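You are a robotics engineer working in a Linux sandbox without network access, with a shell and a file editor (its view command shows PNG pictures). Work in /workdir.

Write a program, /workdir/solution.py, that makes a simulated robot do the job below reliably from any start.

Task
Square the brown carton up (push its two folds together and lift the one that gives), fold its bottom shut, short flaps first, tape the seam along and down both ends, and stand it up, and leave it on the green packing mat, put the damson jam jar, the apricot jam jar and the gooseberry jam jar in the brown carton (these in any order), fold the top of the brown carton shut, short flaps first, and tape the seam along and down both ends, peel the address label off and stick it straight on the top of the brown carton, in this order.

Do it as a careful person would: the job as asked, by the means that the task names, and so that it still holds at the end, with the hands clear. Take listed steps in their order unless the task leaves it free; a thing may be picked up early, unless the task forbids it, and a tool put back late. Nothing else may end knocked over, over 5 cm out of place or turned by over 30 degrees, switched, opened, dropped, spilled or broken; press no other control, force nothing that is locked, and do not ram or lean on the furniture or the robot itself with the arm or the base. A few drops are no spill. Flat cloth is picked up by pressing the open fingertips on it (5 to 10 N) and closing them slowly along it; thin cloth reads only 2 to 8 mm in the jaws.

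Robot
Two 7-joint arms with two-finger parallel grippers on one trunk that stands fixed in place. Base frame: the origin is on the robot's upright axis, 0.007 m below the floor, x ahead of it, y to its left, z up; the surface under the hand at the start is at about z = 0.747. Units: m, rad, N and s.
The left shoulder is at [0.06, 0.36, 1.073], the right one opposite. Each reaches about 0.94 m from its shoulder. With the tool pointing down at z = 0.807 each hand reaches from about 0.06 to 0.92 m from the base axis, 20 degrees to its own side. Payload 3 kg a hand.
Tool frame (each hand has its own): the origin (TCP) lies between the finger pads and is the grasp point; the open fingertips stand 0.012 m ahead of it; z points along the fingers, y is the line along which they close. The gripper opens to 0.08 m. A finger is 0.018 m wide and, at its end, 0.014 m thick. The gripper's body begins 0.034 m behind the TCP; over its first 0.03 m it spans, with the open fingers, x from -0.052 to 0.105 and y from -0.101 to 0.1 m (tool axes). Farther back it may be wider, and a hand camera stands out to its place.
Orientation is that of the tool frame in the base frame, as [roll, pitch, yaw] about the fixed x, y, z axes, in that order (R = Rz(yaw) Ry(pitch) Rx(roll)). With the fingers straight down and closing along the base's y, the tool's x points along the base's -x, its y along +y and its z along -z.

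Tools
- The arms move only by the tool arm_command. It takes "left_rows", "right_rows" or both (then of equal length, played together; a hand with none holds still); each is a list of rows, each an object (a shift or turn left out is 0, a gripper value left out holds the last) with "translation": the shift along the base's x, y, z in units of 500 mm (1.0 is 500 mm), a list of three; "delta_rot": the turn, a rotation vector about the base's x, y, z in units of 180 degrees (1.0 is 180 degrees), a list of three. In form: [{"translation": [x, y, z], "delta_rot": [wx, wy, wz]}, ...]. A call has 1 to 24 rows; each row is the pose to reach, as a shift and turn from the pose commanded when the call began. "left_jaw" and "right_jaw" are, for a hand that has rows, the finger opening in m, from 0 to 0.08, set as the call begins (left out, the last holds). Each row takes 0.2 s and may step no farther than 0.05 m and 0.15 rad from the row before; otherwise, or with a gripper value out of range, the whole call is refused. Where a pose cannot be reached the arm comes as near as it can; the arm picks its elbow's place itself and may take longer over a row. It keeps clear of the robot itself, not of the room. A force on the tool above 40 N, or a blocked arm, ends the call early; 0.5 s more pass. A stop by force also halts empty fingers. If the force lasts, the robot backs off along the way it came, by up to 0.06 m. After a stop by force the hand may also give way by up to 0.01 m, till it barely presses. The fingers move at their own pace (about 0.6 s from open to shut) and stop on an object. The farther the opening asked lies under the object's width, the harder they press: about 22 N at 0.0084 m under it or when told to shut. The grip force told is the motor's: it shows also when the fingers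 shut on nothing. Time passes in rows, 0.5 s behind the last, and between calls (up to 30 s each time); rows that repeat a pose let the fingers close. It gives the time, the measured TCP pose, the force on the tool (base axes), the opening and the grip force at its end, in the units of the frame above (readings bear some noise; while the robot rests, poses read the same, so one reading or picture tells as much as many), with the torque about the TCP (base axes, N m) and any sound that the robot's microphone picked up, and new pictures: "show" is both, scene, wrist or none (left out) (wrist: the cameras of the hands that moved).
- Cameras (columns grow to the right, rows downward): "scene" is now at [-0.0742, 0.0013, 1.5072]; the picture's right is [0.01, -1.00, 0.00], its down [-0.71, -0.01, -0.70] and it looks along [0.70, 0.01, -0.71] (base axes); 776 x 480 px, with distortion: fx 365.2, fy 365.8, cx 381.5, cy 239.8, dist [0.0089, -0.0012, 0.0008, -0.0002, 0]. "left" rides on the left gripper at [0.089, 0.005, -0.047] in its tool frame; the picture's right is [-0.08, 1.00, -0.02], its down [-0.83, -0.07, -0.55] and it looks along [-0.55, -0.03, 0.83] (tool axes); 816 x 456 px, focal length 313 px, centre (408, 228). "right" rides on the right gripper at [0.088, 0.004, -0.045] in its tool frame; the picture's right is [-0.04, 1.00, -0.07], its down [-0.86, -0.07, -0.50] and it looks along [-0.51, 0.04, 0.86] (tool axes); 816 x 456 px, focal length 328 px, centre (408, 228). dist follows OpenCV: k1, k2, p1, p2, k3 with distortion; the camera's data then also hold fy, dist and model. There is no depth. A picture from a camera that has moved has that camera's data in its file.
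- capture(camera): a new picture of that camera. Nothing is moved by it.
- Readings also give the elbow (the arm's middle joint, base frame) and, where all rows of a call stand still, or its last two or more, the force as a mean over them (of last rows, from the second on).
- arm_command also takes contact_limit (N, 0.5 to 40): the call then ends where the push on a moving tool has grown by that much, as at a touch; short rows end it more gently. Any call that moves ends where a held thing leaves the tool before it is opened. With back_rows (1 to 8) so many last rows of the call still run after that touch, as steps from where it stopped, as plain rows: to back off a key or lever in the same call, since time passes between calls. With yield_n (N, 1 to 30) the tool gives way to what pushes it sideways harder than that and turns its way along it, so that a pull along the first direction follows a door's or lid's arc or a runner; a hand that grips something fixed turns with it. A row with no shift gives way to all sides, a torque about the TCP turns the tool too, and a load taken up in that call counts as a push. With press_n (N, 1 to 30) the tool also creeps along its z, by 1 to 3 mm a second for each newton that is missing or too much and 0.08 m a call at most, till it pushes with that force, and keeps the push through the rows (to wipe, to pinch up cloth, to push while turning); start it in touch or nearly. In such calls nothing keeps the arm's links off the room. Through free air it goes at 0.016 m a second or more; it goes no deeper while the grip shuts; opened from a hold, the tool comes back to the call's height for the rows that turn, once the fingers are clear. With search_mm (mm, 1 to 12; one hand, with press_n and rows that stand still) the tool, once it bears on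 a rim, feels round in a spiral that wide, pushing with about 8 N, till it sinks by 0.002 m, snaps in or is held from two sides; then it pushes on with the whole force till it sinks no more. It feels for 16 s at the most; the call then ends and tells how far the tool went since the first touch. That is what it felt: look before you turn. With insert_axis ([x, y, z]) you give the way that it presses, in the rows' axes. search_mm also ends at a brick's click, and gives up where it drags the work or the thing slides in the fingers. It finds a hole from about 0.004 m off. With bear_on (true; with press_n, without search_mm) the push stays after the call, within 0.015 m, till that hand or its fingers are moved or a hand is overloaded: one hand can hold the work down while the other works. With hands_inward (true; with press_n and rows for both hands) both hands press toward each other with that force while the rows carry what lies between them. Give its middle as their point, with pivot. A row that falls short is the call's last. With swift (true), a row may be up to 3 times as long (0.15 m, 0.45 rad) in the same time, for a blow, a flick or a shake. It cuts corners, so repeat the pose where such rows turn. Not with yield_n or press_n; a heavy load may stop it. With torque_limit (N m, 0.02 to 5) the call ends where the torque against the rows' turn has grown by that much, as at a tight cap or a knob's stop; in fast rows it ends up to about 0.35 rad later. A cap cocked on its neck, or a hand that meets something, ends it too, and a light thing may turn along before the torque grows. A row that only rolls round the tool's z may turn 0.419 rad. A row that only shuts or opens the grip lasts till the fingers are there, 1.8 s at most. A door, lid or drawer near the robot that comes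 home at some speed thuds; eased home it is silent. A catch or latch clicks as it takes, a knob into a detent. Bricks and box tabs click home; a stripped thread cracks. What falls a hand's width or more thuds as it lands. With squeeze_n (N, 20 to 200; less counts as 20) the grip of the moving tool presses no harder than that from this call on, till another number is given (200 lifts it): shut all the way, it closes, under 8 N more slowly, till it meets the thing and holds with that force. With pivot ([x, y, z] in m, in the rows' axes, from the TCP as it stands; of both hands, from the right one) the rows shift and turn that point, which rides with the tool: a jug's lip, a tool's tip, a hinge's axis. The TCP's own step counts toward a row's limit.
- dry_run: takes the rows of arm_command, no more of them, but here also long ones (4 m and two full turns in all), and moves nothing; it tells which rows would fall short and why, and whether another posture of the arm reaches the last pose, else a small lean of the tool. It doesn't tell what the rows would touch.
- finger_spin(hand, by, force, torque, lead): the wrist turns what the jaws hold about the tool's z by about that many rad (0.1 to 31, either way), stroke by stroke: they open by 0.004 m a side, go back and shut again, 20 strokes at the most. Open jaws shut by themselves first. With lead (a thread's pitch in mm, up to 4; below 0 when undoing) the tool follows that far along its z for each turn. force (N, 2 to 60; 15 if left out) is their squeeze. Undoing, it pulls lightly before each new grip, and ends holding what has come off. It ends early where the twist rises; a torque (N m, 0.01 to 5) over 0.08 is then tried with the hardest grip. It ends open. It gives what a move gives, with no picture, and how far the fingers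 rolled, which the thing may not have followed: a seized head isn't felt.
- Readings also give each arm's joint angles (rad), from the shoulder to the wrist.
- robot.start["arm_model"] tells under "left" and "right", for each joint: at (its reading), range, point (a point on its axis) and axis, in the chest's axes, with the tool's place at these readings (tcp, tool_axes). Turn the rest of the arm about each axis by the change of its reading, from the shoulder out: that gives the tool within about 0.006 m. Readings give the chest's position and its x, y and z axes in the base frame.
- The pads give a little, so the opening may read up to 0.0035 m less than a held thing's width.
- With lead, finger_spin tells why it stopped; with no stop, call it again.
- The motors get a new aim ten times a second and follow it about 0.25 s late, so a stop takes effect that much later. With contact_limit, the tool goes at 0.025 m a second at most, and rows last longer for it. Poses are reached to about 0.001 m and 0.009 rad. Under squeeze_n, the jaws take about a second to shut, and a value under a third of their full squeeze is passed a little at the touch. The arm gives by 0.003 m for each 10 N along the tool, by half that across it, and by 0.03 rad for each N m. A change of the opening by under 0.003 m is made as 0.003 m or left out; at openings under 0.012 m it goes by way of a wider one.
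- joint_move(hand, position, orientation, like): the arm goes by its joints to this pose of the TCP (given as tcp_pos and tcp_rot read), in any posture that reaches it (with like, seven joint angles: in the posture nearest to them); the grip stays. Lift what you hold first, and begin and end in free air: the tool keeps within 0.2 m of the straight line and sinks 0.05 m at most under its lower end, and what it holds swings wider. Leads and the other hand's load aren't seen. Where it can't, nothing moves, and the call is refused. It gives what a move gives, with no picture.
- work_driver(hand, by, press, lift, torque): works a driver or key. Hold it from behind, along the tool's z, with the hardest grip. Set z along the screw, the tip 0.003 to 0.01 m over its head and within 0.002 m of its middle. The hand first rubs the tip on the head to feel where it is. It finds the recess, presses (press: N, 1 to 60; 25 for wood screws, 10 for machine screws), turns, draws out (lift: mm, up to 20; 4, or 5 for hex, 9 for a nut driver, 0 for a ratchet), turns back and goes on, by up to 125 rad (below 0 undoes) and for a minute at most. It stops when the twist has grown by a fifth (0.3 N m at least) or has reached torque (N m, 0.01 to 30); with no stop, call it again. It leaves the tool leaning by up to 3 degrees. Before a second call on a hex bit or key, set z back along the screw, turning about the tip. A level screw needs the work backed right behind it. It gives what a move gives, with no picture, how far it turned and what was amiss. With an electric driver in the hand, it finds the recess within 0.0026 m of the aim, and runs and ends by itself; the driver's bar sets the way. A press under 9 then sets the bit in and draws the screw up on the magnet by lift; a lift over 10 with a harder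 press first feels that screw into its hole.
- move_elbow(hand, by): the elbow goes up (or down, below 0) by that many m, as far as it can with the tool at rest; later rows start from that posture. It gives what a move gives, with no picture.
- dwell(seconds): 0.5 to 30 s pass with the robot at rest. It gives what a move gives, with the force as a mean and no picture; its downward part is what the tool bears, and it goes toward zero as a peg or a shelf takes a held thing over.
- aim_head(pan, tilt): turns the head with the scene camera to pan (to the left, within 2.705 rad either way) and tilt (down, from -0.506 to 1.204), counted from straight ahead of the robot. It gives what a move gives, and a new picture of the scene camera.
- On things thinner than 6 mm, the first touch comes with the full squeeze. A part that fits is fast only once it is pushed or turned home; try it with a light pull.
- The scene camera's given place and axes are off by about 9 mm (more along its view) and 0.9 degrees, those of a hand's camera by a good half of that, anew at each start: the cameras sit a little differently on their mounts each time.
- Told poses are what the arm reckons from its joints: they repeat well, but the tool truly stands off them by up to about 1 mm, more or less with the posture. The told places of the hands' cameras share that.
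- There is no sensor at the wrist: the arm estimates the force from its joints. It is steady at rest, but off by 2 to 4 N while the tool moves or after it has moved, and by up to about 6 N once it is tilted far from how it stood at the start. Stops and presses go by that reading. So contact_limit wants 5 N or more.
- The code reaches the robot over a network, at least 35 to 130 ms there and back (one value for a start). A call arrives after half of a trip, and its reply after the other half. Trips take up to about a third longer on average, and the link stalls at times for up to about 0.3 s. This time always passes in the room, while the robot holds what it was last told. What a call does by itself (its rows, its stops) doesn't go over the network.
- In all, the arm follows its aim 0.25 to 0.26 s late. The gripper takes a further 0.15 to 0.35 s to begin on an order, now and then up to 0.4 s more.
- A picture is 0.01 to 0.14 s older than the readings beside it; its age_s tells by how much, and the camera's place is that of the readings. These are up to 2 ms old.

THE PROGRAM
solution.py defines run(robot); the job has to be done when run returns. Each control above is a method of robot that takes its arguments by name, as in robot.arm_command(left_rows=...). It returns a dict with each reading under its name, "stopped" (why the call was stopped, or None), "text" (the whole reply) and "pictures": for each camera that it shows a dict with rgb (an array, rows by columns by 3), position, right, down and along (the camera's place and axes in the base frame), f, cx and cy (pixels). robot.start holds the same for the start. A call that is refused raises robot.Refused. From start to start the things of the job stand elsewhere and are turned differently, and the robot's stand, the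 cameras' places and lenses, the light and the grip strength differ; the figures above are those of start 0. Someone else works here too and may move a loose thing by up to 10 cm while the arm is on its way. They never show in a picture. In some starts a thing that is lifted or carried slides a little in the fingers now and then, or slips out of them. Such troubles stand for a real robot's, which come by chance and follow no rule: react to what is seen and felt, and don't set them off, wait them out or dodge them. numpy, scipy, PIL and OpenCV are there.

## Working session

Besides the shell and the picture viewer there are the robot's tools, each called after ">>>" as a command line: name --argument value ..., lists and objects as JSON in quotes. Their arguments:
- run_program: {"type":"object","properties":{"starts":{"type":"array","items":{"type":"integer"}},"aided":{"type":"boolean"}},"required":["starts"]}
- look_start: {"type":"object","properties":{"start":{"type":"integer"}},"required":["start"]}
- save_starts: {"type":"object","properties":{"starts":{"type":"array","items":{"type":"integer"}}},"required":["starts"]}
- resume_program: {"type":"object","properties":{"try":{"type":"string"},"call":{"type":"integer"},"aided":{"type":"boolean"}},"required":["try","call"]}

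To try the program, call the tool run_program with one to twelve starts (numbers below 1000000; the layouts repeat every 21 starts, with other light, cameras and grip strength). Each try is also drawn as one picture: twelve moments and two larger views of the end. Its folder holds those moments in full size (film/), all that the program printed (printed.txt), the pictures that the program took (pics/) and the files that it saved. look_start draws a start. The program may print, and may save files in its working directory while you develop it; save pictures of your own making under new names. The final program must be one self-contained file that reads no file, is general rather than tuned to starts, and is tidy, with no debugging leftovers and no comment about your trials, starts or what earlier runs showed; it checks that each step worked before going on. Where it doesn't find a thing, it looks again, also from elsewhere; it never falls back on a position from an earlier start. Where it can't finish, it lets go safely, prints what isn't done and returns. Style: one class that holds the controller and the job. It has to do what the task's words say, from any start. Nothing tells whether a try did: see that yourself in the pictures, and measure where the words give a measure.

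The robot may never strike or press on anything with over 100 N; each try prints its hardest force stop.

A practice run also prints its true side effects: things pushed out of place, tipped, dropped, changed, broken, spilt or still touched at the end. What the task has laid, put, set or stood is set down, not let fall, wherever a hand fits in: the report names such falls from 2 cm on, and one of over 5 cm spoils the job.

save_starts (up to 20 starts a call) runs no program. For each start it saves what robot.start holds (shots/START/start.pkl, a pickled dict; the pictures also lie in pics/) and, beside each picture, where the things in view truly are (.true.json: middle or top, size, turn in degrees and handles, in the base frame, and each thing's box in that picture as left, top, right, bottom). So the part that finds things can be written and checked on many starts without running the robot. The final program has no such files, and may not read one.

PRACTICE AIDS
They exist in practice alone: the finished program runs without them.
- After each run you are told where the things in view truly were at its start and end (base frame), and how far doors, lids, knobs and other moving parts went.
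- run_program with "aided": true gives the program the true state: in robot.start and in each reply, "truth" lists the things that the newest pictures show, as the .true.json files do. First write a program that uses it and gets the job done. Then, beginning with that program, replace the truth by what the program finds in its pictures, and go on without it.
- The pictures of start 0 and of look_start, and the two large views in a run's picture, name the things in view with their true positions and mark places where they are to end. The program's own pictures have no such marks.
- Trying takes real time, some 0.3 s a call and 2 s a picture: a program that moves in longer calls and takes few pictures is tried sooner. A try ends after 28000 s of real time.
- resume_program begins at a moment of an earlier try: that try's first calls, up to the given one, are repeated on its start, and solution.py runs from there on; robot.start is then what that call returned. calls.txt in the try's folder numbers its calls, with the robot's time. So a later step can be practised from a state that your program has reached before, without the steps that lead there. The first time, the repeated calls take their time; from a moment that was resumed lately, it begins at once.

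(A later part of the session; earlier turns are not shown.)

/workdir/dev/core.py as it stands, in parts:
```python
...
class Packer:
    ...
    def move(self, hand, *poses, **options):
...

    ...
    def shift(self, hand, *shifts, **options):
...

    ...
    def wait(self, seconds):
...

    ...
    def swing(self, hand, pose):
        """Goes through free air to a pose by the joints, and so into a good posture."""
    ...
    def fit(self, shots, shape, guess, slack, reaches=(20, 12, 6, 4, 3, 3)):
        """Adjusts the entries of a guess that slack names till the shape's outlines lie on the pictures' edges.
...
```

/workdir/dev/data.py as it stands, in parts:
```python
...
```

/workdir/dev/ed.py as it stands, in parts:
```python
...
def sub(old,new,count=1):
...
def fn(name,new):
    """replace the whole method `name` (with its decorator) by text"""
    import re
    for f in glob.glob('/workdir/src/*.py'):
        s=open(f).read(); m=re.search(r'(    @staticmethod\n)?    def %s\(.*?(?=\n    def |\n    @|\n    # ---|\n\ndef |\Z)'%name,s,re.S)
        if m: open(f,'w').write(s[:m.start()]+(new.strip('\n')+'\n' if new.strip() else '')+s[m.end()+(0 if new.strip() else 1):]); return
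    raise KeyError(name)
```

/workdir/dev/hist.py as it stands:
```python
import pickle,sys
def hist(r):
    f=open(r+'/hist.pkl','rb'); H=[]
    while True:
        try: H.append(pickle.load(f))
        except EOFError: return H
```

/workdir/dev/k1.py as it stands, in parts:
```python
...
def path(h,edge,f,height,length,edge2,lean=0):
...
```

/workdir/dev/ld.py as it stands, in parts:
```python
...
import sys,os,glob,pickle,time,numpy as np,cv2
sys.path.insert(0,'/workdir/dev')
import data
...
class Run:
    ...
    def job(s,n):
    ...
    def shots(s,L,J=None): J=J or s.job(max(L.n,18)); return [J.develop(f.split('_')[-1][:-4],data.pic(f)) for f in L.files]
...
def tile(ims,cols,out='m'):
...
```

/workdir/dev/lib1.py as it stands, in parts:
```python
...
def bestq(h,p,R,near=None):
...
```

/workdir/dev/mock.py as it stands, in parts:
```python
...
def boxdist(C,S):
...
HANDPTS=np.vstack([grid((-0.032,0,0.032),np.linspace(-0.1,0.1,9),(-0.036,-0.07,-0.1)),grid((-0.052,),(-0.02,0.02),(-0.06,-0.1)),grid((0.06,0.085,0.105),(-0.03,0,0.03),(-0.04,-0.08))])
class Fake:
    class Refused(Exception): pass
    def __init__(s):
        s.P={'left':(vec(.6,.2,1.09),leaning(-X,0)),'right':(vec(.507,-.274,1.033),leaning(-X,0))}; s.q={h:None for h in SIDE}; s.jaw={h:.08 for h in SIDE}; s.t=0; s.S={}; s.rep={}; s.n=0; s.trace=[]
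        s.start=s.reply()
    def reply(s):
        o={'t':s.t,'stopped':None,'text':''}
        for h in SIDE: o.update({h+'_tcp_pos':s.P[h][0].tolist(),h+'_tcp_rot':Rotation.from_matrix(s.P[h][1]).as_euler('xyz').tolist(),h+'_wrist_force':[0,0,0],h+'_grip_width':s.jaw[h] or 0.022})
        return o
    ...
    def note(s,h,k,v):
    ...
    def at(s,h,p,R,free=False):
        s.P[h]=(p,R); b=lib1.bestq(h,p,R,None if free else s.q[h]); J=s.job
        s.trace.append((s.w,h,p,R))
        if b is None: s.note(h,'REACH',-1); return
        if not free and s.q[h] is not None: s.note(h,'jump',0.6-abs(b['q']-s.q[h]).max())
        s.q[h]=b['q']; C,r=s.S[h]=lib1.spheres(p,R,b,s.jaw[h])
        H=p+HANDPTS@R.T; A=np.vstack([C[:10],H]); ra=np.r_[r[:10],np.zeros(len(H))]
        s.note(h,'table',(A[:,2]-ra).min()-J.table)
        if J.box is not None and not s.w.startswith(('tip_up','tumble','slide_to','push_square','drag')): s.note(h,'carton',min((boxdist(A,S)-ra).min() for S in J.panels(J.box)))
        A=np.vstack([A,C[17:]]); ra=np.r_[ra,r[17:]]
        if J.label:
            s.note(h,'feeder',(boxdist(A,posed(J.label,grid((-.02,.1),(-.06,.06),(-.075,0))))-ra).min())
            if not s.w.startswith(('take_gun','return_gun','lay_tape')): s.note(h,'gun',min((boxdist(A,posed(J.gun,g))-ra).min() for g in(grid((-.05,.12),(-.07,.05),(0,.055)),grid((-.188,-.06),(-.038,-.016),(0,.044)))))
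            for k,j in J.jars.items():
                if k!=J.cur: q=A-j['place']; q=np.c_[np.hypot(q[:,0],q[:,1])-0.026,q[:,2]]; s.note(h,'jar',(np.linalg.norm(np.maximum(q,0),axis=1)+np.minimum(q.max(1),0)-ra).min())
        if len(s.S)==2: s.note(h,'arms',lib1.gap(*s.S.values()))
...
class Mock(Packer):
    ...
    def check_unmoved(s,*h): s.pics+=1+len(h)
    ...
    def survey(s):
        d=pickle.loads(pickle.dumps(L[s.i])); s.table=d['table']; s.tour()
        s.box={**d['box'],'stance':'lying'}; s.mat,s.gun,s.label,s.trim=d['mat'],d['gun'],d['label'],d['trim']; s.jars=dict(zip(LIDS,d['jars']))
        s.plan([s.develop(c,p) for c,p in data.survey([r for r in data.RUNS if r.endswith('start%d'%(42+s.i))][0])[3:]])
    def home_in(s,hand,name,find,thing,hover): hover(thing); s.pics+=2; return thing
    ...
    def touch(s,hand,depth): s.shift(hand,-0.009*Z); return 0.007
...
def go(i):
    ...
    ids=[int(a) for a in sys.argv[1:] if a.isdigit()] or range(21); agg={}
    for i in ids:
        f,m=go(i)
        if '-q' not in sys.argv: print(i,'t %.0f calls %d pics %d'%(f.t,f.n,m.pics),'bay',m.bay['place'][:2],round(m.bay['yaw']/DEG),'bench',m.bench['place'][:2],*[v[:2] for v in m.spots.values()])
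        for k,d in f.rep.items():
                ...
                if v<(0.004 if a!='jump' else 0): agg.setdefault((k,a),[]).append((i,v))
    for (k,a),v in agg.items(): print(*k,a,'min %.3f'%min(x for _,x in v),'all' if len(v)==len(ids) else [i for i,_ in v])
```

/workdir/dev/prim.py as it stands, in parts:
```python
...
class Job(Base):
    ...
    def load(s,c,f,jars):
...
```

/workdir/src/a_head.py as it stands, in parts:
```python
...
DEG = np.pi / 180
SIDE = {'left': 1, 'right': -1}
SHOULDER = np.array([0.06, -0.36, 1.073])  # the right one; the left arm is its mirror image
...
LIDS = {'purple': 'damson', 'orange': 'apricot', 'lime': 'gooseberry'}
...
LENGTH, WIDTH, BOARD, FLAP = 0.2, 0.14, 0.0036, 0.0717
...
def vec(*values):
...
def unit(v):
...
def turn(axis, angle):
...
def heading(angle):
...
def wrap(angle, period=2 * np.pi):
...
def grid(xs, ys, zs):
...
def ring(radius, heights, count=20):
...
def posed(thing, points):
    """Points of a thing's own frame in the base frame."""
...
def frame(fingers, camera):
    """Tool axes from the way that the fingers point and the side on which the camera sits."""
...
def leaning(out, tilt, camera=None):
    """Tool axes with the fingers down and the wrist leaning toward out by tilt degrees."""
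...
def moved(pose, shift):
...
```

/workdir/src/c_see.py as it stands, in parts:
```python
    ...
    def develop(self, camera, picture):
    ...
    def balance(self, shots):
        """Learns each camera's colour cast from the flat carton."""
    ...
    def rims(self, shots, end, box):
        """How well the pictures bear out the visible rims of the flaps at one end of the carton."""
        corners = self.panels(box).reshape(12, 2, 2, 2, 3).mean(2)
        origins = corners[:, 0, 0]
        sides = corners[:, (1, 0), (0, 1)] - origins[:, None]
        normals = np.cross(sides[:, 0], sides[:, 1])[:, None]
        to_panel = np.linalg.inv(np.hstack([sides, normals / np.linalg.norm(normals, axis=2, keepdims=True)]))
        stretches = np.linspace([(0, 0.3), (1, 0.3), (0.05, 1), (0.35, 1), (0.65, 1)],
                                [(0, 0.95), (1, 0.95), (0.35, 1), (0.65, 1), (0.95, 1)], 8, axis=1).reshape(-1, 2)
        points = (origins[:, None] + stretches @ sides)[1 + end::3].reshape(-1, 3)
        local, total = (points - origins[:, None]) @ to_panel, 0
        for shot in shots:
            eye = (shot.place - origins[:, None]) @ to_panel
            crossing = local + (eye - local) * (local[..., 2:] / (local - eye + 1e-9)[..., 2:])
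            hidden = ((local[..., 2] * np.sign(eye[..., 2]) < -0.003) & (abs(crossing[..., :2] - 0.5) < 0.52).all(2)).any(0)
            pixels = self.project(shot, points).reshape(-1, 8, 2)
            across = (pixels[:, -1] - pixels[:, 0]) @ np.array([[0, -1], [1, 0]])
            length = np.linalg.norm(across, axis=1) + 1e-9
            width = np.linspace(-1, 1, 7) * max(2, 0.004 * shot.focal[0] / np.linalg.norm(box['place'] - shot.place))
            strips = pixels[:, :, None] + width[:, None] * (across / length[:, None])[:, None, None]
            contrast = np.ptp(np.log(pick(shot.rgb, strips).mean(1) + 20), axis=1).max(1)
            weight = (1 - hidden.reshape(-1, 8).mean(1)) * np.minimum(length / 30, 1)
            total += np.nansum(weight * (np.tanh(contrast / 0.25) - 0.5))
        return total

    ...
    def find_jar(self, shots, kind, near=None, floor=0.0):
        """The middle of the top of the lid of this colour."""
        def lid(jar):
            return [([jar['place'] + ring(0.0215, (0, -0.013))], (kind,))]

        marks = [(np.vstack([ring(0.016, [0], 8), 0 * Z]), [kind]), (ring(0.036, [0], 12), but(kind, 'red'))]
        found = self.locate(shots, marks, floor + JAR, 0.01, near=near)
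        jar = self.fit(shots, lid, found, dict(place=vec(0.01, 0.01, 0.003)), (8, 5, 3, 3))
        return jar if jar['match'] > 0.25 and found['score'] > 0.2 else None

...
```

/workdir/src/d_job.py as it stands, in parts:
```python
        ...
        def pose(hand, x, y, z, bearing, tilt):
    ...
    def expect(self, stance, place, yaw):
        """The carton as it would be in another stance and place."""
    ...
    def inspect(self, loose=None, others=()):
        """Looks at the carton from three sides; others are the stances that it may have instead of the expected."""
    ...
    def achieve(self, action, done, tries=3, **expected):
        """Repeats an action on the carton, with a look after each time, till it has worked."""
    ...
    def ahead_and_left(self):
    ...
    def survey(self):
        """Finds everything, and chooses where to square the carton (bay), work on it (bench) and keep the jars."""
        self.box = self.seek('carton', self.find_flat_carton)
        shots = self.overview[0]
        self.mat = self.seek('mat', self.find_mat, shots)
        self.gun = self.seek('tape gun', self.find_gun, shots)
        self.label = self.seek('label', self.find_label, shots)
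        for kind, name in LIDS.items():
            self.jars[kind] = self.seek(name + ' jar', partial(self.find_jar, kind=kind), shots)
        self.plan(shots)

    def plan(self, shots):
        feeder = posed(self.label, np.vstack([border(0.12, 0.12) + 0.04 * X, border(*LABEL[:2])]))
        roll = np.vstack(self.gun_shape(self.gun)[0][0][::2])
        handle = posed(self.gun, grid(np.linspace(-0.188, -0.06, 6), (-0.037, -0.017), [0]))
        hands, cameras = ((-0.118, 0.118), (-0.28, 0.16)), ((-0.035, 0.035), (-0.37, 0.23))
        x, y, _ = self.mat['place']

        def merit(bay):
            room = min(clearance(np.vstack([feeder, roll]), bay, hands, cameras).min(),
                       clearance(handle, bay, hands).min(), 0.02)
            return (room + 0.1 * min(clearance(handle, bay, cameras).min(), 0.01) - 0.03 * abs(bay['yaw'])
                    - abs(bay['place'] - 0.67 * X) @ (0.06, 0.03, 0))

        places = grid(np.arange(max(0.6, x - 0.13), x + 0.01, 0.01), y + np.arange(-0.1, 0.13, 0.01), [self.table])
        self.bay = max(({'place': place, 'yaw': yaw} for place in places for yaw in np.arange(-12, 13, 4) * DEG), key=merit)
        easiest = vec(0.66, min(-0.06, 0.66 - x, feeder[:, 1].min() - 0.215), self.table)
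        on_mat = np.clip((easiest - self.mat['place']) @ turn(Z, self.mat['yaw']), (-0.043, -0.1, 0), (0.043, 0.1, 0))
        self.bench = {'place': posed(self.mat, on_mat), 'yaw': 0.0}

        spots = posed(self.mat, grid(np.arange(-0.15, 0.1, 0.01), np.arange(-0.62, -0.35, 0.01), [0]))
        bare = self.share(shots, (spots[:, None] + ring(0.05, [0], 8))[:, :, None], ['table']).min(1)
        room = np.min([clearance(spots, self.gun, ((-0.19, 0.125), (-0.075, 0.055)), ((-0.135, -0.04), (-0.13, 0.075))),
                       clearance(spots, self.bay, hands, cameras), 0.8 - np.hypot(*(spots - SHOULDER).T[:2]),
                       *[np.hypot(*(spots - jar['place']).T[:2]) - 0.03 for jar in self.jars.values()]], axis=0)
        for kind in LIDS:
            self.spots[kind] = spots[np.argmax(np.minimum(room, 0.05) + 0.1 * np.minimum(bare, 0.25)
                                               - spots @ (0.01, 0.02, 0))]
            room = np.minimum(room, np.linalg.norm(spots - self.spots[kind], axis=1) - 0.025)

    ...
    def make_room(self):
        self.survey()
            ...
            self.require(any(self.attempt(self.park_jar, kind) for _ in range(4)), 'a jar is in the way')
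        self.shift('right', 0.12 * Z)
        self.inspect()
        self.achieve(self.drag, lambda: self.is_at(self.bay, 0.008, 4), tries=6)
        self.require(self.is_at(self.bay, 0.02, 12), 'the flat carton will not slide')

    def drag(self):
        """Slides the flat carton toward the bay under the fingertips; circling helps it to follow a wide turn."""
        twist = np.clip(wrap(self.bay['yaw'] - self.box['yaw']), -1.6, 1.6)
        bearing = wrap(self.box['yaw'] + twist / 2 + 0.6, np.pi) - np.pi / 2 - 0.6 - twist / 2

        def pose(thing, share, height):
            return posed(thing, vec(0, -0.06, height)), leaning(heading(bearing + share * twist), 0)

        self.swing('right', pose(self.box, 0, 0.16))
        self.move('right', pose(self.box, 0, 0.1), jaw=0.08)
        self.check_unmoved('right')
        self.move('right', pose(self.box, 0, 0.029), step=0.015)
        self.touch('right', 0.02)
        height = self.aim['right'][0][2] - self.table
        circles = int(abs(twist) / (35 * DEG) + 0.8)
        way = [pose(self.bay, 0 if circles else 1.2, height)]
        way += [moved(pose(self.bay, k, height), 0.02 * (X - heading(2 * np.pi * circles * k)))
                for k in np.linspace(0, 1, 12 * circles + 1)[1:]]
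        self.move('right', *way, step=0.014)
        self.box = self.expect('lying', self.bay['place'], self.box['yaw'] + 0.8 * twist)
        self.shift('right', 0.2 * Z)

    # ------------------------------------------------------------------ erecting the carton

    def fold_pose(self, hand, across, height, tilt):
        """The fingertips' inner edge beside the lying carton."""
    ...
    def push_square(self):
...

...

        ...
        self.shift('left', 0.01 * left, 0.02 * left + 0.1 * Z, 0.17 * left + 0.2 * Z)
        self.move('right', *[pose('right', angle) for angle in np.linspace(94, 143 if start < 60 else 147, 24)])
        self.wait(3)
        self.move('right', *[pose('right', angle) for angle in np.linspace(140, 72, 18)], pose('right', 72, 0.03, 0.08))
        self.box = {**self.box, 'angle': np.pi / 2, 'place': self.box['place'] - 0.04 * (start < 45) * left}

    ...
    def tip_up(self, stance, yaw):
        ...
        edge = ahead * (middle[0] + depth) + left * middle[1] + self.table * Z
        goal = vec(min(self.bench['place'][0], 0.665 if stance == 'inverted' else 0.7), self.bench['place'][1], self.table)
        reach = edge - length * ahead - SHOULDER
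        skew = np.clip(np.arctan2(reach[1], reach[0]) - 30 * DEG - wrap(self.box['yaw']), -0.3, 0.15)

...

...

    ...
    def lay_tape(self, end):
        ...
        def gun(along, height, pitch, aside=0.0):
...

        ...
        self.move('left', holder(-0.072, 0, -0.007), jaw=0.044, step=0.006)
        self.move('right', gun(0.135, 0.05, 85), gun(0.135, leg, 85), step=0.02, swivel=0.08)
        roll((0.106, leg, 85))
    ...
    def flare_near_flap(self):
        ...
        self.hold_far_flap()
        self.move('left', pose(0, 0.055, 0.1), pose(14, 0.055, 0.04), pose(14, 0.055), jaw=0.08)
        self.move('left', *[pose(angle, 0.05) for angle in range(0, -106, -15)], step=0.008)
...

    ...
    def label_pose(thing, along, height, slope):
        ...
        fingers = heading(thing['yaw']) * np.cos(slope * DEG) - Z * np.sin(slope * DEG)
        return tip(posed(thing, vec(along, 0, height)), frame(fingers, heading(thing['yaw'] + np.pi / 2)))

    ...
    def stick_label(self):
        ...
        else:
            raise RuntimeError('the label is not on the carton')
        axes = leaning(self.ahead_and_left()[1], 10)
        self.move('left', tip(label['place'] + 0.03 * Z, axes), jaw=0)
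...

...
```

```bash
cd /workdir && python3 - <<'EOF'
import sys; sys.path.insert(0,'/workdir/dev')
from ed import *
sub("weight = (1 - hidden.reshape(-1, 8).mean(1)) * np.minimum(length / 30, 1)","weight = (1 - hidden.reshape(-1, 8).mean(1)) * np.minimum(length / 20, np.tile((0.3, 0.3, 1, 1, 1), 4))")
fn('tune','''
    @staticmethod
    def tune(box, dials, merit):
        """Tries the notches of each dial (entry, notch, count to either side) in turn, and keeps the best."""
        for name, notch, count in dials:
            trials = {k: {**box, name: box[name] + k * notch} for k in range(-count, count + 1)}
            sound = [k for k, trial in trials.items() if trial['angle'] > 0 and abs(trial['flaps']).max() < 1.9]
            box = trials[max([0, *sound], key=lambda k: merit(trials[k]) - min(0.1 * abs(k), 0.5))]
        return box
''')
sub("""        shots = self.overview[0]
        self.mat""","""        shots = self.overview[0]
        self.balance(shots)
        self.mat""")
EOF
cd dev && python3 t_box.py 049_start8 049_start20 -b
cat > t_jar.py <<'EOF'
from ld import *
for r in sys.argv[1:]:
  for d in sorted(glob.glob('/workdir/runs/'+r)):
    R=Run(d); out=[]
    for L in R.looks:
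        if L.who not in('home_in','jar_is_in'): continue
        p=vec(*L.reply['right_tcp_pos']); ts=[(np.linalg.norm(vec(*t['centre'])[:2]-p[:2]),k,t) for k,n in LIDS.items() for a,t in L.T.items() if n in a]
        if not ts or min(ts)[0]>0.04 or 'right' not in L.files[0]: continue
        _,k,t=min(ts); J=R.job(L.n); sh=R.shots(L,J); j=J.find_jar(sh,k) if L.who=='home_in' else J.find_jar(sh,k,J.box['place'],2*BOARD)
        print(R.name,L.n,k,None if j is None else (((j['place']-t['centre'])*1000).round(1),'%.2f %.2f'%(j['score'],j['match'])))
EOF
python3 t_jar.py '049*'
```

```text
049_start8 77 lyi e [ 0.1 -0.3] yaw -0.0 ang -0.1 m 0.89 sc 498 0.3s
049_start8 99 lyi e [ 0.7 -0.3] yaw -0.1 ang -0.2 m 0.81 sc 456 0.3s
049_start8 162 lyi e [ 0.8 -0.1] yaw -0.1 ang 0.0 m 0.91 sc 533 0.3s
049_start8 182 lyi e [ 1.  -0.3] yaw -0.3 ang -0.1 m 0.87 sc 547 0.3s
049_start8 199 inv e [ 0.3 -1. ] yaw 0.1 ang -0.4 m 0.75 sc 335 [ 0. -3.  1.  1.] [ 0.  0. -0. -0.] 1.3s
049_start8 199 inv e [ 0.2 -0.9] yaw 0.1 ang -0.4 m 0.75 sc 334 [ 0. -3.  1.  1.] [ 0.  0. -0. -0.] 1.3s
049_start8 217 inv e [ 0.2 -0.5] yaw 0.2 ang -0.3 m 0.75 sc 341 [ 0. 93.  1. 91.] [ 0. 93. -0. 91.] 1.3s
049_start8 217 inv e [22.1  0.7] yaw 12.6 ang -12.6 m 0.28 sc 88 [ -7.  65.  61. -28.] [ 0. 93. -0. 91.] 1.3s
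049_start8 269 inv e [ 0.3 -0. ] yaw -0.1 ang 0.3 m 0.71 sc 323 [ 1. 93.  0. 94.] [ 0. 93. -0. 94.] 1.3s
049_start8 269 inv e [ 0.3 -0.3] yaw -0.3 ang 0.3 m 0.64 sc 285 [ -3.  98.   1. -10.] [ 0. 93. -0. 94.] 1.3s
049_start8 285 inv e [-0.1 -0.1] yaw -0.1 ang 0.3 m 0.83 sc 358 [53. 93. 53. 94.] [53. 93. 53. 94.] 1.2s
049_start8 285 inv e [-0.2 -0.1] yaw -0.1 ang 0.3 m 0.68 sc 282 [ 53.  40.  53. -20.] [53. 93. 53. 94.] 1.1s
049_start20 133 lyi e [ 0.8 -0.4] yaw -0.0 ang 0.0 m 0.82 sc 457 0.3s
049_start20 154 lyi e [ 0.6 -0.6] yaw -0.0 ang -0.0 m 0.72 sc 408 0.3s
049_start0 23 orange (array([ 1.3,  0.6, 28.7]), '0.87 0.84')
049_start0 51 orange (array([ 1.4,  0.4, 28.8]), '0.87 0.83')
049_start0 79 orange (array([ 1.3,  0.3, 28.7]), '0.87 0.82')
049_start0 107 orange (array([ 1.4,  0.5, 28.6]), '0.87 0.82')
049_start0 135 orange (array([ 1.4,  0.5, 28.7]), '0.87 0.83')
049_start20 23 purple (array([-7.5, -1.3, 36. ]), '0.91 0.37')
049_start20 36 orange (array([-0.8,  0.3, 31.5]), '0.91 0.62')
049_start20 42 orange (array([-1.7,  0.2, 32.6]), '0.91 0.55')
049_start20 70 orange (array([ 0.2,  0.1, 31. ]), '0.91 0.70')
049_start20 98 orange (array([-1.2,  0.2, 31.9]), '0.91 0.61')
049_start20 104 orange (array([-1.6,  0.5, 32.2]), '0.91 0.57')
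049_start20 117 lime (array([-7.7, -1.1, 35.9]), '0.82 0.31')
049_start8 23 orange (array([-11.1,  -0.8,  38.9]), '0.91 0.31')
049_start8 36 lime (array([-10.3,  -0.9,  38.2]), '0.86 0.34')
049_start8 49 purple (array([ 1.4, -0.1, 33.1]), '0.71 0.66')
049_start8 61 purple (array([ 1.3,  0.3, 32.8]), '0.75 0.68')
```

```bash
cd /workdir && python3 - <<'EOF'
import sys; sys.path.insert(0,'/workdir/dev')
from ed import *
sub("ring(0.0215, (0, -0.013))], (kind,))]","ring(0.0215, (0, -jar['skirt']))], (kind,))]")
sub("jar = self.fit(shots, lid, found, dict(place=vec(0.01, 0.01, 0.003)), (8, 5, 3, 3))","slack = dict(place=vec(0.01, 0.01, 0.002), skirt=0.01)\n        jar = self.fit(shots, lid, {**found, 'skirt': 0.013}, slack, (8, 5, 3, 3, 2))")
EOF
cd dev; python3 t_jar.py '049*'; grep -h "grip<grasp" ../runs/049*/log.txt | cut -c1-100; sed -n '/^44 /,/^53 /p' ../runs/049_start8/log.txt | cut -c1-150;  sed -n '/^123 ####/,/^200 /p' ../runs/049_start8/log.txt | grep -v "stand_by\|inspect\|TRUE\|look" | cut -c1-150
```

```text
049_start0 23 orange (array([ 1.1,  0.6, 28.8]), '0.87 0.77')
049_start0 51 orange (array([ 1.3,  0.5, 28.9]), '0.87 0.75')
049_start0 79 orange (array([ 1.2,  0.4, 28.8]), '0.87 0.77')
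049_start0 107 orange (array([ 1.3,  0.6, 28.7]), '0.87 0.78')
049_start0 135 orange (array([ 1.2,  0.5, 28.8]), '0.87 0.74')
049_start20 23 purple (array([-2.9, -0.3, 33.1]), '0.91 0.84')
049_start20 36 orange (array([-2.5, -0.1, 33. ]), '0.91 0.69')
049_start20 42 orange (array([-2.2,  0. , 33. ]), '0.91 0.73')
049_start20 70 orange (array([-2.2, -0.2, 32.9]), '0.91 0.68')
049_start20 98 orange (array([-2.3,  0. , 32.8]), '0.91 0.69')
049_start20 104 orange (array([-2.4,  0.2, 32.9]), '0.91 0.73')
049_start20 117 lime (array([-2.9, -0.6, 33.3]), '0.82 0.75')
049_start8 23 orange (array([-3.5, -0.3, 34.5]), '0.91 0.78')
049_start8 36 lime (array([-3.1, -0.2, 34.3]), '0.86 0.88')
049_start8 49 purple (array([ 2.3, -0. , 34. ]), '0.71 0.82')
049_start8 61 purple (array([ 2.4,  0.4, 34. ]), '0.75 0.81')
25 t35 grip<grasp:186 R[ 0.578 -0.193  0.805] F[ 0 -1  3] w0.0414 
106 t131 grip<grasp:186 R[ 0.719 -0.194  0.806] F[ 0 -1  2] w0.0414 
119 t152 grip<grasp:186 R[ 0.804 -0.209  0.806] F[-1 -2  3] w0.0410 
25 t32 grip<grasp:186 R[ 0.621 -0.287  0.792] F[1 1 1] w0.0423 
38 t52 grip<grasp:186 R[ 0.737 -0.277  0.792] F[-1  0  0] w0.0423 
51 t73 grip<grasp:186 R[ 0.836 -0.315  0.793] F[ 0 -1  0] w0.0424 
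63 t89 grip<grasp:186 R[ 0.834 -0.316  0.793] F[ 0 -2  1] w0.0424 
189 t259 grip<grasp:186 R[0.55  0.048 0.876] F[ 0 -2 -2] w0.0034 
259 t390 grip<grasp:186 R[ 0.734 -0.049  0.954] F[-1  0  0] w0.0034 
307 t470 grip<grasp:186 R[ 0.674 -0.133  0.954] F[ 0 -1  0] w0.0000 
324 t489 grip<grasp:186 R[ 0.675 -0.133  0.954] F[-1  0  0] w0.0000 
341 t509 grip<grasp:186 R[ 0.674 -0.133  0.954] F[-1 -1  0] w0.0000 
44 t62 park_jar<act:708 R[ 0.739 -0.696  0.923] F[ 0  2 -1] w0.0622 
45 t67 swing<hover:242 R[ 0.813 -0.315  0.952] F[ 0 -1  0] w0.0622 
46 t68 hover<home_in:690 R[ 0.825 -0.315  0.842] F[0 0 0] w0.0622 
47 t69 wait<look:194 L[0.64 0.24 1.08] F[-1  0  1] w0.0800 R[ 0.825 -0.315  0.842] F[0 0 0] w0.0622 
   homed damson jar [ 0.835 -0.315  0.795] 0.0 0.68 [([0.834, -0.315, 0.762], 130.0)]
50 t71 lift_jar<park_jar:694 R[ 0.835 -0.315  0.792] F[-1 -1  0] w0.0622 
51 t73 grip<grasp:186 R[ 0.836 -0.315  0.793] F[ 0 -1  0] w0.0424 
52 t75 lift_jar<park_jar:696 R[ 0.835 -0.315  0.822] F[-1 -1 -1] w0.0324 ! stopped in row 5 (right hand): the held thing left the tool; the commanded 
52 !! SNAG stopped in row 5 (right hand): the held thing left the tool; the commanded pose is now the measured one
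53 t75 grip<let_go:186 L[0.64 0.24 1.08] F[0 0 1] w0.0800 
123 #### STEP 1 square the carton up
124 t157 push_square<act:763 L[0.661 0.113 0.857] F[0 0 1] w0.0499 R[ 0.64  -0.268  0.864] F[-1  0  0] w0.0499 
129 t160 push_square<act:765 L[0.661 0.114 0.751] F[ 0 -2  2] w0.0499 R[ 0.64  -0.268  0.758] F[ 1  0 -1] w0.0499 
130 t161 feel_table<feel_table:781 R[ 0.641 -0.273  0.752] F[0 1 1] w0.0499 
131 t162 touch<feel_table:200 R[ 0.641 -0.272  0.751] F[ 0 -1 -1] w0.0499 
132 t163 touch<feel_table:200 R[ 0.641 -0.272  0.749] F[-1  0  0] w0.0499 
133 t163 touch<feel_table:200 R[ 0.641 -0.272  0.748] F[-1 -1  0] w0.0499 
134 t164 touch<feel_table:200 R[ 0.641 -0.272  0.746] F[-1  0  0] w0.0499 
135 t165 touch<feel_table:200 R[ 0.641 -0.272  0.745] F[-1 -1  0] w0.0499 
136 t166 touch<feel_table:200 R[ 0.641 -0.272  0.743] F[-1 -1  1] w0.0499 
137 t166 touch<feel_table:200 R[ 0.641 -0.272  0.743] F[-1 -1  2] w0.0499 
138 t167 touch<feel_table:200 R[ 0.641 -0.272  0.743] F[-2 -1  6] w0.0496 
139 t168 touch<feel_table:200 R[ 0.641 -0.272  0.743] F[-4 -2 10] w0.0496 
140 t169 feel_table<feel_table:781 L[0.661 0.116 0.753] F[-1  0  0] w0.0499 
141 t170 touch<feel_table:200 L[0.66  0.116 0.751] F[-1  0  1] w0.0499 
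142 t170 touch<feel_table:200 L[0.66  0.116 0.749] F[0 0 0] w0.0499 
143 t171 touch<feel_table:200 L[0.661 0.116 0.748] F[-1  1  0] w0.0499 
144 t172 touch<feel_table:200 L[0.661 0.115 0.746] F[0 1 0] w0.0499 
145 t172 touch<feel_table:200 L[0.661 0.115 0.745] F[0 1 0] w0.0499 
146 t173 touch<feel_table:200 L[0.661 0.115 0.743] F[-1  0  1] w0.0499 
147 t174 touch<feel_table:200 L[0.661 0.115 0.743] F[-1  0  3] w0.0499 
148 t175 touch<feel_table:200 L[0.661 0.115 0.743] F[-2  1  7] w0.0496 
   felt {'right': np.float64(0.7305), 'left': np.float64(0.7311)} true [0.702, -0.071, 0.73]
149 t177 push_square<act:768 L[0.662 0.102 0.744] F[ 1 12  2] w0.0499 R[ 0.642 -0.257  0.751] F[ -2 -10   0] w0.0499 
150 t183 push_square<act:769 L[0.66  0.085 0.747] F[0 7 0] w0.0501 R[ 0.643 -0.233  0.846] F[ 0 -6  0] w0.0499 
151 t188 push_square<act:769 L[0.661 0.092 0.748] F[0 4 3] w0.0499 R[ 0.648 -0.154  0.885] F[ 0 -7 10] w0.0499 
152 t190 push_square<act:771 L[0.668 0.259 0.947] F[-2  0  0] w0.0499 
153 t195 push_square<act:772 R[ 0.657 -0.048  0.846] F[ -2 -11  36] w0.0504 
154 t199 wait<push_square:194 L[0.668 0.258 0.948] F[-1  0  0] w0.0499 R[ 0.658 -0.047  0.846] F[ -2 -10  36] w0.0504 
155 t204 push_square<act:774 R[ 0.643 -0.23   0.955] F[ 1  1 -1] w0.0499 
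163 t212 push_square<act:763 L[0.655 0.078 0.858] F[1 1 2] w0.0499 R[ 0.641 -0.219  0.987] F[ 0 -1  1] w0.0499 
168 t215 push_square<act:765 L[0.655 0.078 0.753] F[-1  0  2] w0.0499 R[ 0.641 -0.218  0.882] F[0 0 2] w0.0499 
169 t217 push_square<act:768 L[0.655 0.061 0.748] F[1 4 2] w0.0499 R[ 0.643 -0.202  0.878] F[ 0 -3  1] w0.0499 
170 t222 push_square<act:769 L[0.654 0.066 0.747] F[0 2 1] w0.0499 R[ 0.643 -0.181  0.881] F[ 1 -2  1] w0.0499 
171 t227 push_square<act:769 L[0.656 0.081 0.747] F[-1  0  2] w0.0499 R[ 0.643 -0.16   0.881] F[-2 -2  1] w0.0499 
172 t229 push_square<act:771 L[0.663 0.25  0.947] F[-1 -1 -2] w0.0499 
173 t235 push_square<act:772 R[ 0.65  -0.047  0.825] F[-1 -1  8] w0.0499 
174 t238 wait<push_square:194 L[0.663 0.25  0.947] F[-1  0 -1] w0.0499 R[ 0.65  -0.047  0.824] F[-1 -1  8] w0.0499 
175 t243 push_square<act:774 R[ 0.64  -0.239  0.955] F[ 1 -2  1] w0.0499 
182 #### STEP 2 fold its bottom shut
183 t253 swing<tip_up:242 R[0.519 0.049 1.061] F[ 0 -2  0] w0.0800 
184 t255 tip_up<act:810 R[0.505 0.05  0.877] F[ 1 -3  0] w0.0400 
188 t258 tip_up<act:812 R[0.55  0.048 0.877] F[ 0 -2 -2] w0.0400 
189 t259 grip<grasp:186 R[0.55  0.048 0.876] F[ 0 -2 -2] w0.0034 
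190 t264 tip_up<act:814 R[ 0.733 -0.06   0.954] F[1 0 0] w0.0034 
191 t266 grip<tip_up:186 R[ 0.733 -0.06   0.954] F[0 1 0] w0.0404 
192 t268 tip_up<act:817 R[ 0.672 -0.1    1.044] F[ 0  0 -2] w0.0404 
200 t276 swing<crease_bottom_short_flaps:242 L[0.664 0.124 1.035] F[0 1 1] w0.0800 
```

```bash
cd /workdir && python3 - <<'EOF'
s=open('/workdir/dev/mock.py').read()
s=s.replace("s.note(h,'gun',min((boxdist(A,posed(J.gun,g))-ra).min() for g in(grid((-.05,.12),(-.07,.05),(0,.055)),grid((-.188,-.06),(-.038,-.016),(0,.044)))))",
"s.note(h,'gun',min((boxdist(A,posed(J.gun,g))-ra).min() for g in GUN))")
s=s.replace("class Fake:","GUN=[grid((-.05,.05),(-.022,.022),(0,.055))@turn(Z,a*DEG) for a in(0,45,90,135)]+[grid((.03,.12),(-.073,-.02),(0,.055)),grid((-.188,-.06),(-.038,-.016),(0,.044))]\nclass Fake:")
s=s.replace("if b is None: s.note(h,'REACH',-1); return","""if b is None:
            u=unit(SHOULDER*(1,-SIDE[h],1)-p); s.note(h,'REACH',-next((d for d in(.005,.01,.02,.03,.05,.08) if lib1.bestq(h,p+d*u,R)),1)); return""")
s=s.replace("""        s.plan([s.develop(c,p) for c,p in data.survey([r for r in data.RUNS if r.endswith('start%d'%(42+s.i))][0])[3:]])""","""        sh=[s.develop(c,p) for c,p in data.survey([r for r in data.RUNS if r.endswith('start%d'%(42+s.i))][0])[3:]]; s.balance(sh); s.plan(sh)""")
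s=s.replace("""    for i in ids:
        f,m=go(i)
""","""    from multiprocessing import Pool
    def one(i):
        sys.stdout=open('/dev/null','w'); f,m=go(i); return SimpleNamespace(t=f.t,n=f.n,rep=f.rep),SimpleNamespace(pics=m.pics,bay=m.bay,bench=m.bench,spots=m.spots)
    for i,(f,m) in zip(ids,Pool(2).map(one,ids)):
""")
s=s.replace("    for (k,a),v in agg.items(): print(","    for (k,a),v in agg.items():\n      if a!='carton' or '-c' in sys.argv: print(")
open('/workdir/dev/mock.py','w').write(s)
import sys; sys.path.insert(0,'/workdir/dev')
from ed import *
sub("""        self.move('right', *[pose('right', angle) for angle in np.linspace(94, 143 if start < 60 else 147, 24)])
        self.wait(3)
        self.move('right', *[pose('right', angle) for angle in np.linspace(140, 72, 18)], pose('right', 72, 0.03, 0.08))
""","""        self.move('right', *[pose('right', angle) for angle in range(94, 135, 2)])
        self.wait(8)
        self.move('right', *[pose('right', angle, 0, 0.002) for angle in range(130, 99, -5)], pose('right', 96, 0, 0.012),
                  pose('right', 92, 0, 0.08))
""")
sub("""        self.shift('right', 0.12 * Z)
        self.inspect()
        self.achieve(self.drag""","""        self.inspect()
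        self.achieve(self.drag""")
EOF
time python3 dev/mock.py -q
```

```text
flare_near_flap:1131 l arms min -0.006 [0, 1, 2, 3, 4, 5, 6, 7, 8, 9, 10, 11, 12, 13, 14, 15, 16, 17, 18, 20]
load_jar:1144 r jump min -0.700 [0, 8, 20]
lay_tape:1079 r jump min -1.264 [1, 7, 10, 13, 15, 16, 18, 19]
return_gun:1037 r jump min -1.650 [1, 4, 10, 17, 20]
crease_top:1180 l arms min 0.000 [1, 2, 4, 5, 6, 7, 11, 12, 13, 14, 15, 16, 17, 18, 19, 20]
crease_top:1178 r arms min 0.002 [1, 2, 5, 7, 13, 15, 16, 18, 19]
tip_up:867 r jump min -0.771 [2, 3, 9, 14, 15]
lay_tape:1067 r REACH min -0.020 [2, 7, 13, 19]
lay_tape:1075 r jump min -0.154 [2, 9, 10, 15, 16]
lay_tape:1061 r jump min -0.218 [3]
lay_tape:1067 r jump min -0.286 [4, 13, 19]
return_gun:1038 r jump min -1.925 [5, 6, 11, 12, 14, 16, 20]
peel_label:1206 l REACH min -1.000 [5, 11, 18, 19]
peel_label:1207 l REACH min -1.000 [5, 11, 18, 19]
peel_label:1208 l REACH min -1.000 [5, 11, 18, 19]
peel_label:1209 l REACH min -1.000 [5, 11, 18, 19]
peel_label:1210 l REACH min -1.000 [5, 11, 18, 19]
peel_label:1210 l jump min -0.060 [5, 19]
tip_up:871 r jump min -0.347 [6, 13, 17, 18]
lay_tape:1068 r REACH min -0.010 [7, 13]
return_gun:1039 r jump min -2.401 [7, 13]
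crease_top:1185 l arms min 0.002 [7, 13]
crease_top:1185 r arms min 0.002 [7, 13]
peel_label:1206 l jump min -1.625 [7]
stick_label:1241 l REACH min -0.010 [10]
lay_tape:1076 r jump min -0.348 [11, 12, 17]
drag:787 r REACH min -0.030 [14, 19]
peel_label:1204 l jump min -1.975 [18]
lay_label:1214 l jump min -1.300 [18]
drag:783 r REACH min -0.020 [19]
drag:784 r REACH min -0.020 [19]
drag:786 r REACH min -0.020 [19]
drag:793 r REACH min -0.010 [19]
tip_up:871 r REACH min -0.020 [19]
tip_up:873 r REACH min -0.020 [19]
tip_up:874 r REACH min -0.020 [19]
real	1m44.703s
user	3m3.432s
sys	0m2.943s
```

```bash
cd /workdir && cat > dev/mq.py <<'EOF'
"""mq.py layout prefix [every]: postures along the mock's rows"""
from mock import *
f,m=go(int(sys.argv[1])); q={h:None for h in SIDE}; k=0; ev=int(sys.argv[3]) if len(sys.argv)>3 else 4
print('label',m.label['place'],m.label['yaw']/DEG,'gun',m.gun['place'],m.gun['yaw']/DEG)
for w,h,p,R in f.trace:
    b=lib1.bestq(h,p,R,None if w.endswith('J') else q[h]); jump=b is not None and q[h] is not None and abs(b['q']-q[h]).max()>0.5
    if b: q[h]=b['q']
    if w.startswith(tuple(sys.argv[2].split(','))):
        k+=1
        if k%ev==0 or jump or w.endswith('J'): print(w,h[0],p,None if b is None else (b['q'].round(2),'mg %.2f Ez %.2f'%(b['mg'],b['E'][2])),'JUMP'*bool(jump))
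EOF
cd dev; python3 mq.py 18 peel_label 5 | cut -c1-140; python3 mq.py 9 tip_up:866,tip_up:867 3 | cut -c1-140;  python3 mq.py 1 return_gun,lay_tape:1079 7 | cut -c1-140; python3 - <<'EOF'
import pickle,numpy as np
for i,d in pickle.load(open('lay.pkl','rb')).items(): print(i,d['label']['place'][:2].round(2),round(d['label']['yaw']*57.3),end='; ')
EOF
```

```text
The carton is packed, taped and labelled.
label [0.615 0.266 0.809] -8.514475058594702 gun [ 0.852 -0.421  0.734] -22.47997598862157
peel_label:1204J l [0.547 0.276 0.968] (array([ 1.51, -0.25, -1.49,  2.47, -2.36,  0.13,  0.53]), 'mg 0.50 Ez 1.38') JUMP
peel_label:1204 l [0.552 0.275 0.933] (array([ 0.93,  0.2 , -0.81,  2.77, -0.21, -0.58, -1.3 ]), 'mg 0.00 Ez 1.37') JUMP
peel_label:1204 l [0.557 0.275 0.898] (array([ 1.77,  0.91, -1.37,  2.53,  2.36,  0.59, -3.15]), 'mg 0.50 Ez 1.25') JUMP
peel_label:1206 l [0.546 0.276 0.866] (array([ 1.72,  0.92, -1.28,  2.57,  2.74,  0.64, -3.45]), 'mg 0.12 Ez 1.24') 
peel_label:1207 l [0.55  0.276 0.822] None 
peel_label:1208 l [0.577 0.271 0.819] None 
peel_label:1210 l [0.58  0.271 0.831] None 
peel_label:1210 l [0.583 0.271 0.845] None 
peel_label:1210 l [0.585 0.27  0.86 ] None 
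peel_label:1210 l [0.588 0.27  0.874] (array([ 1.74,  1.24, -1.27,  2.49,  2.86,  0.76, -3.25]), 'mg 0.00 Ez 1.15') 
peel_label:1210 l [0.591 0.269 0.889] (array([ 1.65,  0.94, -1.28,  2.47,  2.86,  0.67, -3.55]), 'mg 0.00 Ez 1.24') 
peel_label:1210 l [0.594 0.269 0.904] (array([ 1.64,  0.85, -1.3 ,  2.46,  2.83,  0.63, -3.62]), 'mg 0.02 Ez 1.27') 
The carton is packed, taped and labelled.
label [0.719 0.229 0.814] -41.446557800333466 gun [ 0.725 -0.466  0.739] 57.73506763613191
tip_up:866J r [ 0.487 -0.104  1.069] (array([ 0.03, -0.3 ,  0.74,  2.69, -2.19,  0.97,  1.18]), 'mg 0.34 Ez 1.39') JUMP
tip_up:867 r [ 0.483 -0.104  1.016] (array([ 0.1 , -0.11,  0.71,  2.72, -2.23,  1.18,  1.23]), 'mg 0.32 Ez 1.39') 
tip_up:867 r [ 0.476 -0.104  0.937] (array([-0.05,  0.26,  0.87,  2.72, -2.35,  1.54,  1.25]), 'mg 0.32 Ez 1.36') 
tip_up:866J r [ 0.57  -0.103  1.069] (array([ 0.33, -0.03,  0.32,  2.49, -2.28,  1.07,  1.08]), 'mg 0.55 Ez 1.39') JUMP
tip_up:867 r [ 0.567 -0.103  1.044] (array([-0.38,  0.03,  1.05,  2.51, -2.3 ,  1.15,  1.1 ]), 'mg 0.53 Ez 1.39') JUMP
tip_up:867 r [ 0.561 -0.103  0.994] (array([-0.18,  0.2 ,  0.86,  2.53, -2.37,  1.32,  1.13]), 'mg 0.49 Ez 1.37') 
The carton is packed, taped and labelled.
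label [0.752 0.294 0.824] 10.481199950951614 gun [ 0.821 -0.452  0.749] -38.62762766210982
lay_tape:1079 r [ 0.393 -0.162  1.   ] (array([-0.44, -0.34,  0.52,  2.93,  1.82,  1.45, -0.52]), 'mg 0.11 Ez 1.39') 
lay_tape:1079 r [ 0.397 -0.231  1.043] (array([-1.  , -0.59,  0.77,  2.91,  1.66,  1.82, -0.4 ]), 'mg 0.13 Ez 1.37') 
lay_tape:1079 r [ 0.428 -0.288  1.09 ] (array([-1.6 , -0.9 ,  1.07,  2.74,  1.7 ,  2.32, -0.32]), 'mg 0.29 Ez 1.30') 
return_gun:1037 r [ 0.496 -0.336  1.081] (array([-1.83, -1.02,  1.19,  2.5 ,  1.68,  2.25, -0.32]), 'mg 0.54 Ez 1.26') 
return_gun:1037 r [ 0.613 -0.371  0.999] (array([-1.81, -0.64,  1.56,  2.22,  1.28,  1.18, -0.22]), 'mg 0.81 Ez 1.33') 
return_gun:1037 r [ 0.697 -0.396  0.94 ] (array([-0.52,  0.38,  0.48,  2.04, -0.45,  0.56,  0.95]), 'mg 1.00 Ez 1.34') JUMP
return_gun:1038 r [ 0.719 -0.405  0.911] (array([-0.35,  0.47,  0.31,  1.95, -0.58,  0.57,  1.05]), 'mg 1.03 Ez 1.32') 
return_gun:1039 r [ 0.749 -0.429  0.805] (array([-0.16,  0.73,  0.06,  1.79, -0.51,  0.41,  1.  ]), 'mg 0.99 Ez 1.25') 
return_gun:1039 r [ 0.749 -0.429  0.778] (array([-0.05,  0.79, -0.05,  1.78, -0.37,  0.35,  0.93]), 'mg 0.93 Ez 1.24') 
return_gun:1041 r [ 0.722 -0.408  0.892] (array([ 0.01,  0.49, -0.07,  1.95, -0.3 ,  0.48,  0.88]), 'mg 1.05 Ez 1.31') 
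lay_tape:1079 r [ 0.431 -0.122  0.926] (array([-0.41,  0.1 ,  0.59,  2.75,  1.94,  1.25, -0.8 ]), 'mg 0.29 Ez 1.38') 
lay_tape:1079 r [ 0.43  -0.142  0.935] (array([ 0.6 ,  0.04, -0.47,  2.78,  1.9 ,  1.33, -0.75]), 'mg 0.26 Ez 1.39') JUMP
lay_tape:1079 r [ 0.429 -0.152  0.94 ] (array([ 1.4 ,  0.07, -1.3 ,  2.79,  1.89,  1.37, -0.72]), 'mg 0.25 Ez 1.39') JUMP
lay_tape:1079 r [ 0.427 -0.192  0.958] (array([ 1.66,  1.03, -1.56,  2.88,  2.27,  2.23, -0.35]), 'mg 0.15 Ez 1.23') 
lay_tape:1079 r [ 0.447 -0.254  1.001] (array([ 1.44,  1.52, -1.56,  2.87,  2.66,  2.69,  0.05]), 'mg 0.17 Ez 1.09') 
lay_tape:1079 r [ 0.46  -0.279  1.021] (array([ 0.7 , -0.27, -0.98,  2.71,  1.35,  1.27, -0.45]), 'mg 0.33 Ez 1.39') JUMP
lay_tape:1079 r [ 0.476 -0.312  1.047] (array([ 0.75, -0.33, -1.09,  2.63,  1.24,  1.27, -0.35]), 'mg 0.40 Ez 1.38') 
return_gun:1037 r [ 0.58  -0.351  0.995] (array([ 0.87, -0.01, -1.02,  2.37,  1.03,  0.87, -0.17]), 'mg 0.67 Ez 1.39') 
return_gun:1037 r [ 0.684 -0.39   0.943] (array([ 0.87,  0.49, -0.95,  2.07,  0.72,  0.63,  0.15]), 'mg 0.97 Ez 1.33') 
return_gun:1038 r [ 0.739 -0.421  0.843] (array([ 0.41,  0.7 , -0.49,  1.87,  0.29,  0.42,  0.48]), 'mg 0.99 Ez 1.27') 
return_gun:1039 r [ 0.749 -0.429  0.79 ] (array([ 0.18,  0.79, -0.28,  1.8 ,  0.03,  0.34,  0.65]), 'mg 0.92 Ez 1.24') 
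return_gun:1041 r [ 0.735 -0.418  0.835] (array([ 0.22,  0.66, -0.3 ,  1.89, -0.  ,  0.38,  0.68]), 'mg 0.96 Ez 1.27') 
0 [0.78 0.29] 5; 1 [0.75 0.29] 10; 2 [0.7 0.2] -4; 3 [0.67 0.26] -1; 4 [0.67 0.27] 0; 5 [0.71 0.35] -3; 6 [0.7  0.22] -5; 7 [0.81 0.34] 10; 8 [0.75 0.24] 25; 9 [0.72 0.23] -41; 10 [0.75 0.12] -14; 11 [0.68 0.27] -3; 12 [0.65 0.18] -34; 13 [0.66 0.25] 7; 14 [0.65 0.32] 12; 15 [0.74 0.2 ] 18; 16 [0.63 0.27] 6; 17 [0.61 0.18] -2; 18 [0.61 0.27] -9; 19 [0.67 0.39] 2; 20 [0.73 0.31] 10; 
```

```bash
cd /workdir && python3 - <<'EOF'
import sys; sys.path.insert(0,'/workdir/dev')
from ed import *
fn('drag','''
    def drag(self):
        """Slides the flat carton toward the bay under the fingertips; circling helps it to follow a wide turn."""
        hand = 'left' if max(posed(thing, -0.06 * Y)[1] for thing in (self.box, self.bay)) > 0.03 else 'right'
        twist = np.clip(wrap(self.bay['yaw'] - self.box['yaw']), -1.6, 1.6)
        bearing = (wrap(self.box['yaw'] + twist / 2 - SIDE[hand] * 0.6, np.pi) + SIDE[hand] * (np.pi / 2 + 0.6)
                   - twist / 2)

        def pose(thing, share, height):
            return posed(thing, vec(0, -0.06, height)), leaning(heading(bearing + share * twist), 0)

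        self.swing(hand, pose(self.box, 0, 0.16))
        self.move(hand, pose(self.box, 0, 0.1), jaw=0.08)
        self.check_unmoved(hand)
        self.move(hand, pose(self.box, 0, 0.029), step=0.015)
        self.touch(hand, 0.02)
        height = self.aim[hand][0][2] - self.table
        circles = int(abs(twist) / (35 * DEG) + 0.8)
        way = [pose(self.bay, 0 if circles else 1.2, height)]
        way += [moved(pose(self.bay, 1.15 * k, height), 0.02 * (X - heading(2 * np.pi * circles * k)))
                for k in np.linspace(0, 1, 12 * circles + 1)[1:]]
        self.move(hand, *way, step=0.014)
        self.box = self.expect('lying', self.bay['place'], self.box['yaw'] + 0.9 * twist)
        self.shift(hand, 0.2 * Z)
''')
sub("frame(fingers, heading(thing['yaw'] + np.pi / 2))","frame(fingers, heading(thing['yaw'] - np.pi / 2))")
sub("gun(0.135, 0.05, 85), gun(0.135, leg, 85)","gun(0.132, 0.035, 76), gun(0.132, leg, 85)")
sub("""        goal = vec(min(self.bench['place'][0], 0.665 if stance == 'inverted' else 0.7), self.bench['place'][1], self.table)
""","""        x, y, _ = self.bench['place']
        goal = vec(min(x, 0.665 - 0.5 * y * (stance == 'upright')), y, self.table)
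""")
sub("axes = leaning(self.ahead_and_left()[1], 10)","axes = leaning(self.ahead_and_left()[1], 20)")
sub("pose(0, 0.055, 0.1), pose(14, 0.055, 0.04), pose(14, 0.055), jaw=0.08)","pose(-20, 0.055, 0.06), pose(14, 0.055, 0.035), pose(14, 0.055), jaw=0.08)")
sub("""            room = np.minimum(room, np.linalg.norm(spots - self.spots[kind], axis=1) - 0.025)""","""            room[np.linalg.norm(spots - self.spots[kind], axis=1) < 0.078] = -1""")
EOF
python3 dev/mock.py -q | grep -v "lay_tape.*jump\|return_gun.*jump\|tip_up.*jump"
```

```text
load_jar:1147 r jump min -0.700 [0, 8, 20]
tip_up:877 r REACH min -0.010 [1, 2, 13, 14, 15]
crease_top:1183 l arms min -0.002 [1, 2, 4, 5, 6, 7, 11, 12, 13, 14, 15, 16, 17, 18, 19, 20]
crease_top:1181 r arms min -0.001 [1, 2, 5, 7, 13, 15, 16, 18, 19]
tip_up:874 r REACH min -0.005 [2, 13]
tip_up:876 r REACH min -0.005 [2, 13]
peel_label:1209 l REACH min -1.000 [5, 11, 18, 19]
peel_label:1210 l REACH min -1.000 [5, 11, 18, 19]
peel_label:1211 l REACH min -1.000 [5, 11, 18, 19]
peel_label:1212 l REACH min -1.000 [5, 11, 18, 19]
peel_label:1213 l REACH min -1.000 [5, 11, 18, 19]
lay_label:1217 l jump min -1.525 [5, 9, 12]
lay_tape:1070 r REACH min -0.010 [7, 19]
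lay_tape:1071 r REACH min -0.005 [7]
crease_top:1188 l arms min 0.002 [7, 13, 19]
crease_top:1188 r arms min 0.002 [7, 13, 19]
flare_near_flap:1134 l arms min -0.001 [10, 12]
peel_label:1207 l jump min -1.753 [18]
peel_label:1209 l jump min -0.100 [18]
slide_to:897 r REACH min -0.005 [19]
crease_top:1174 l jump min -0.216 [19]
```

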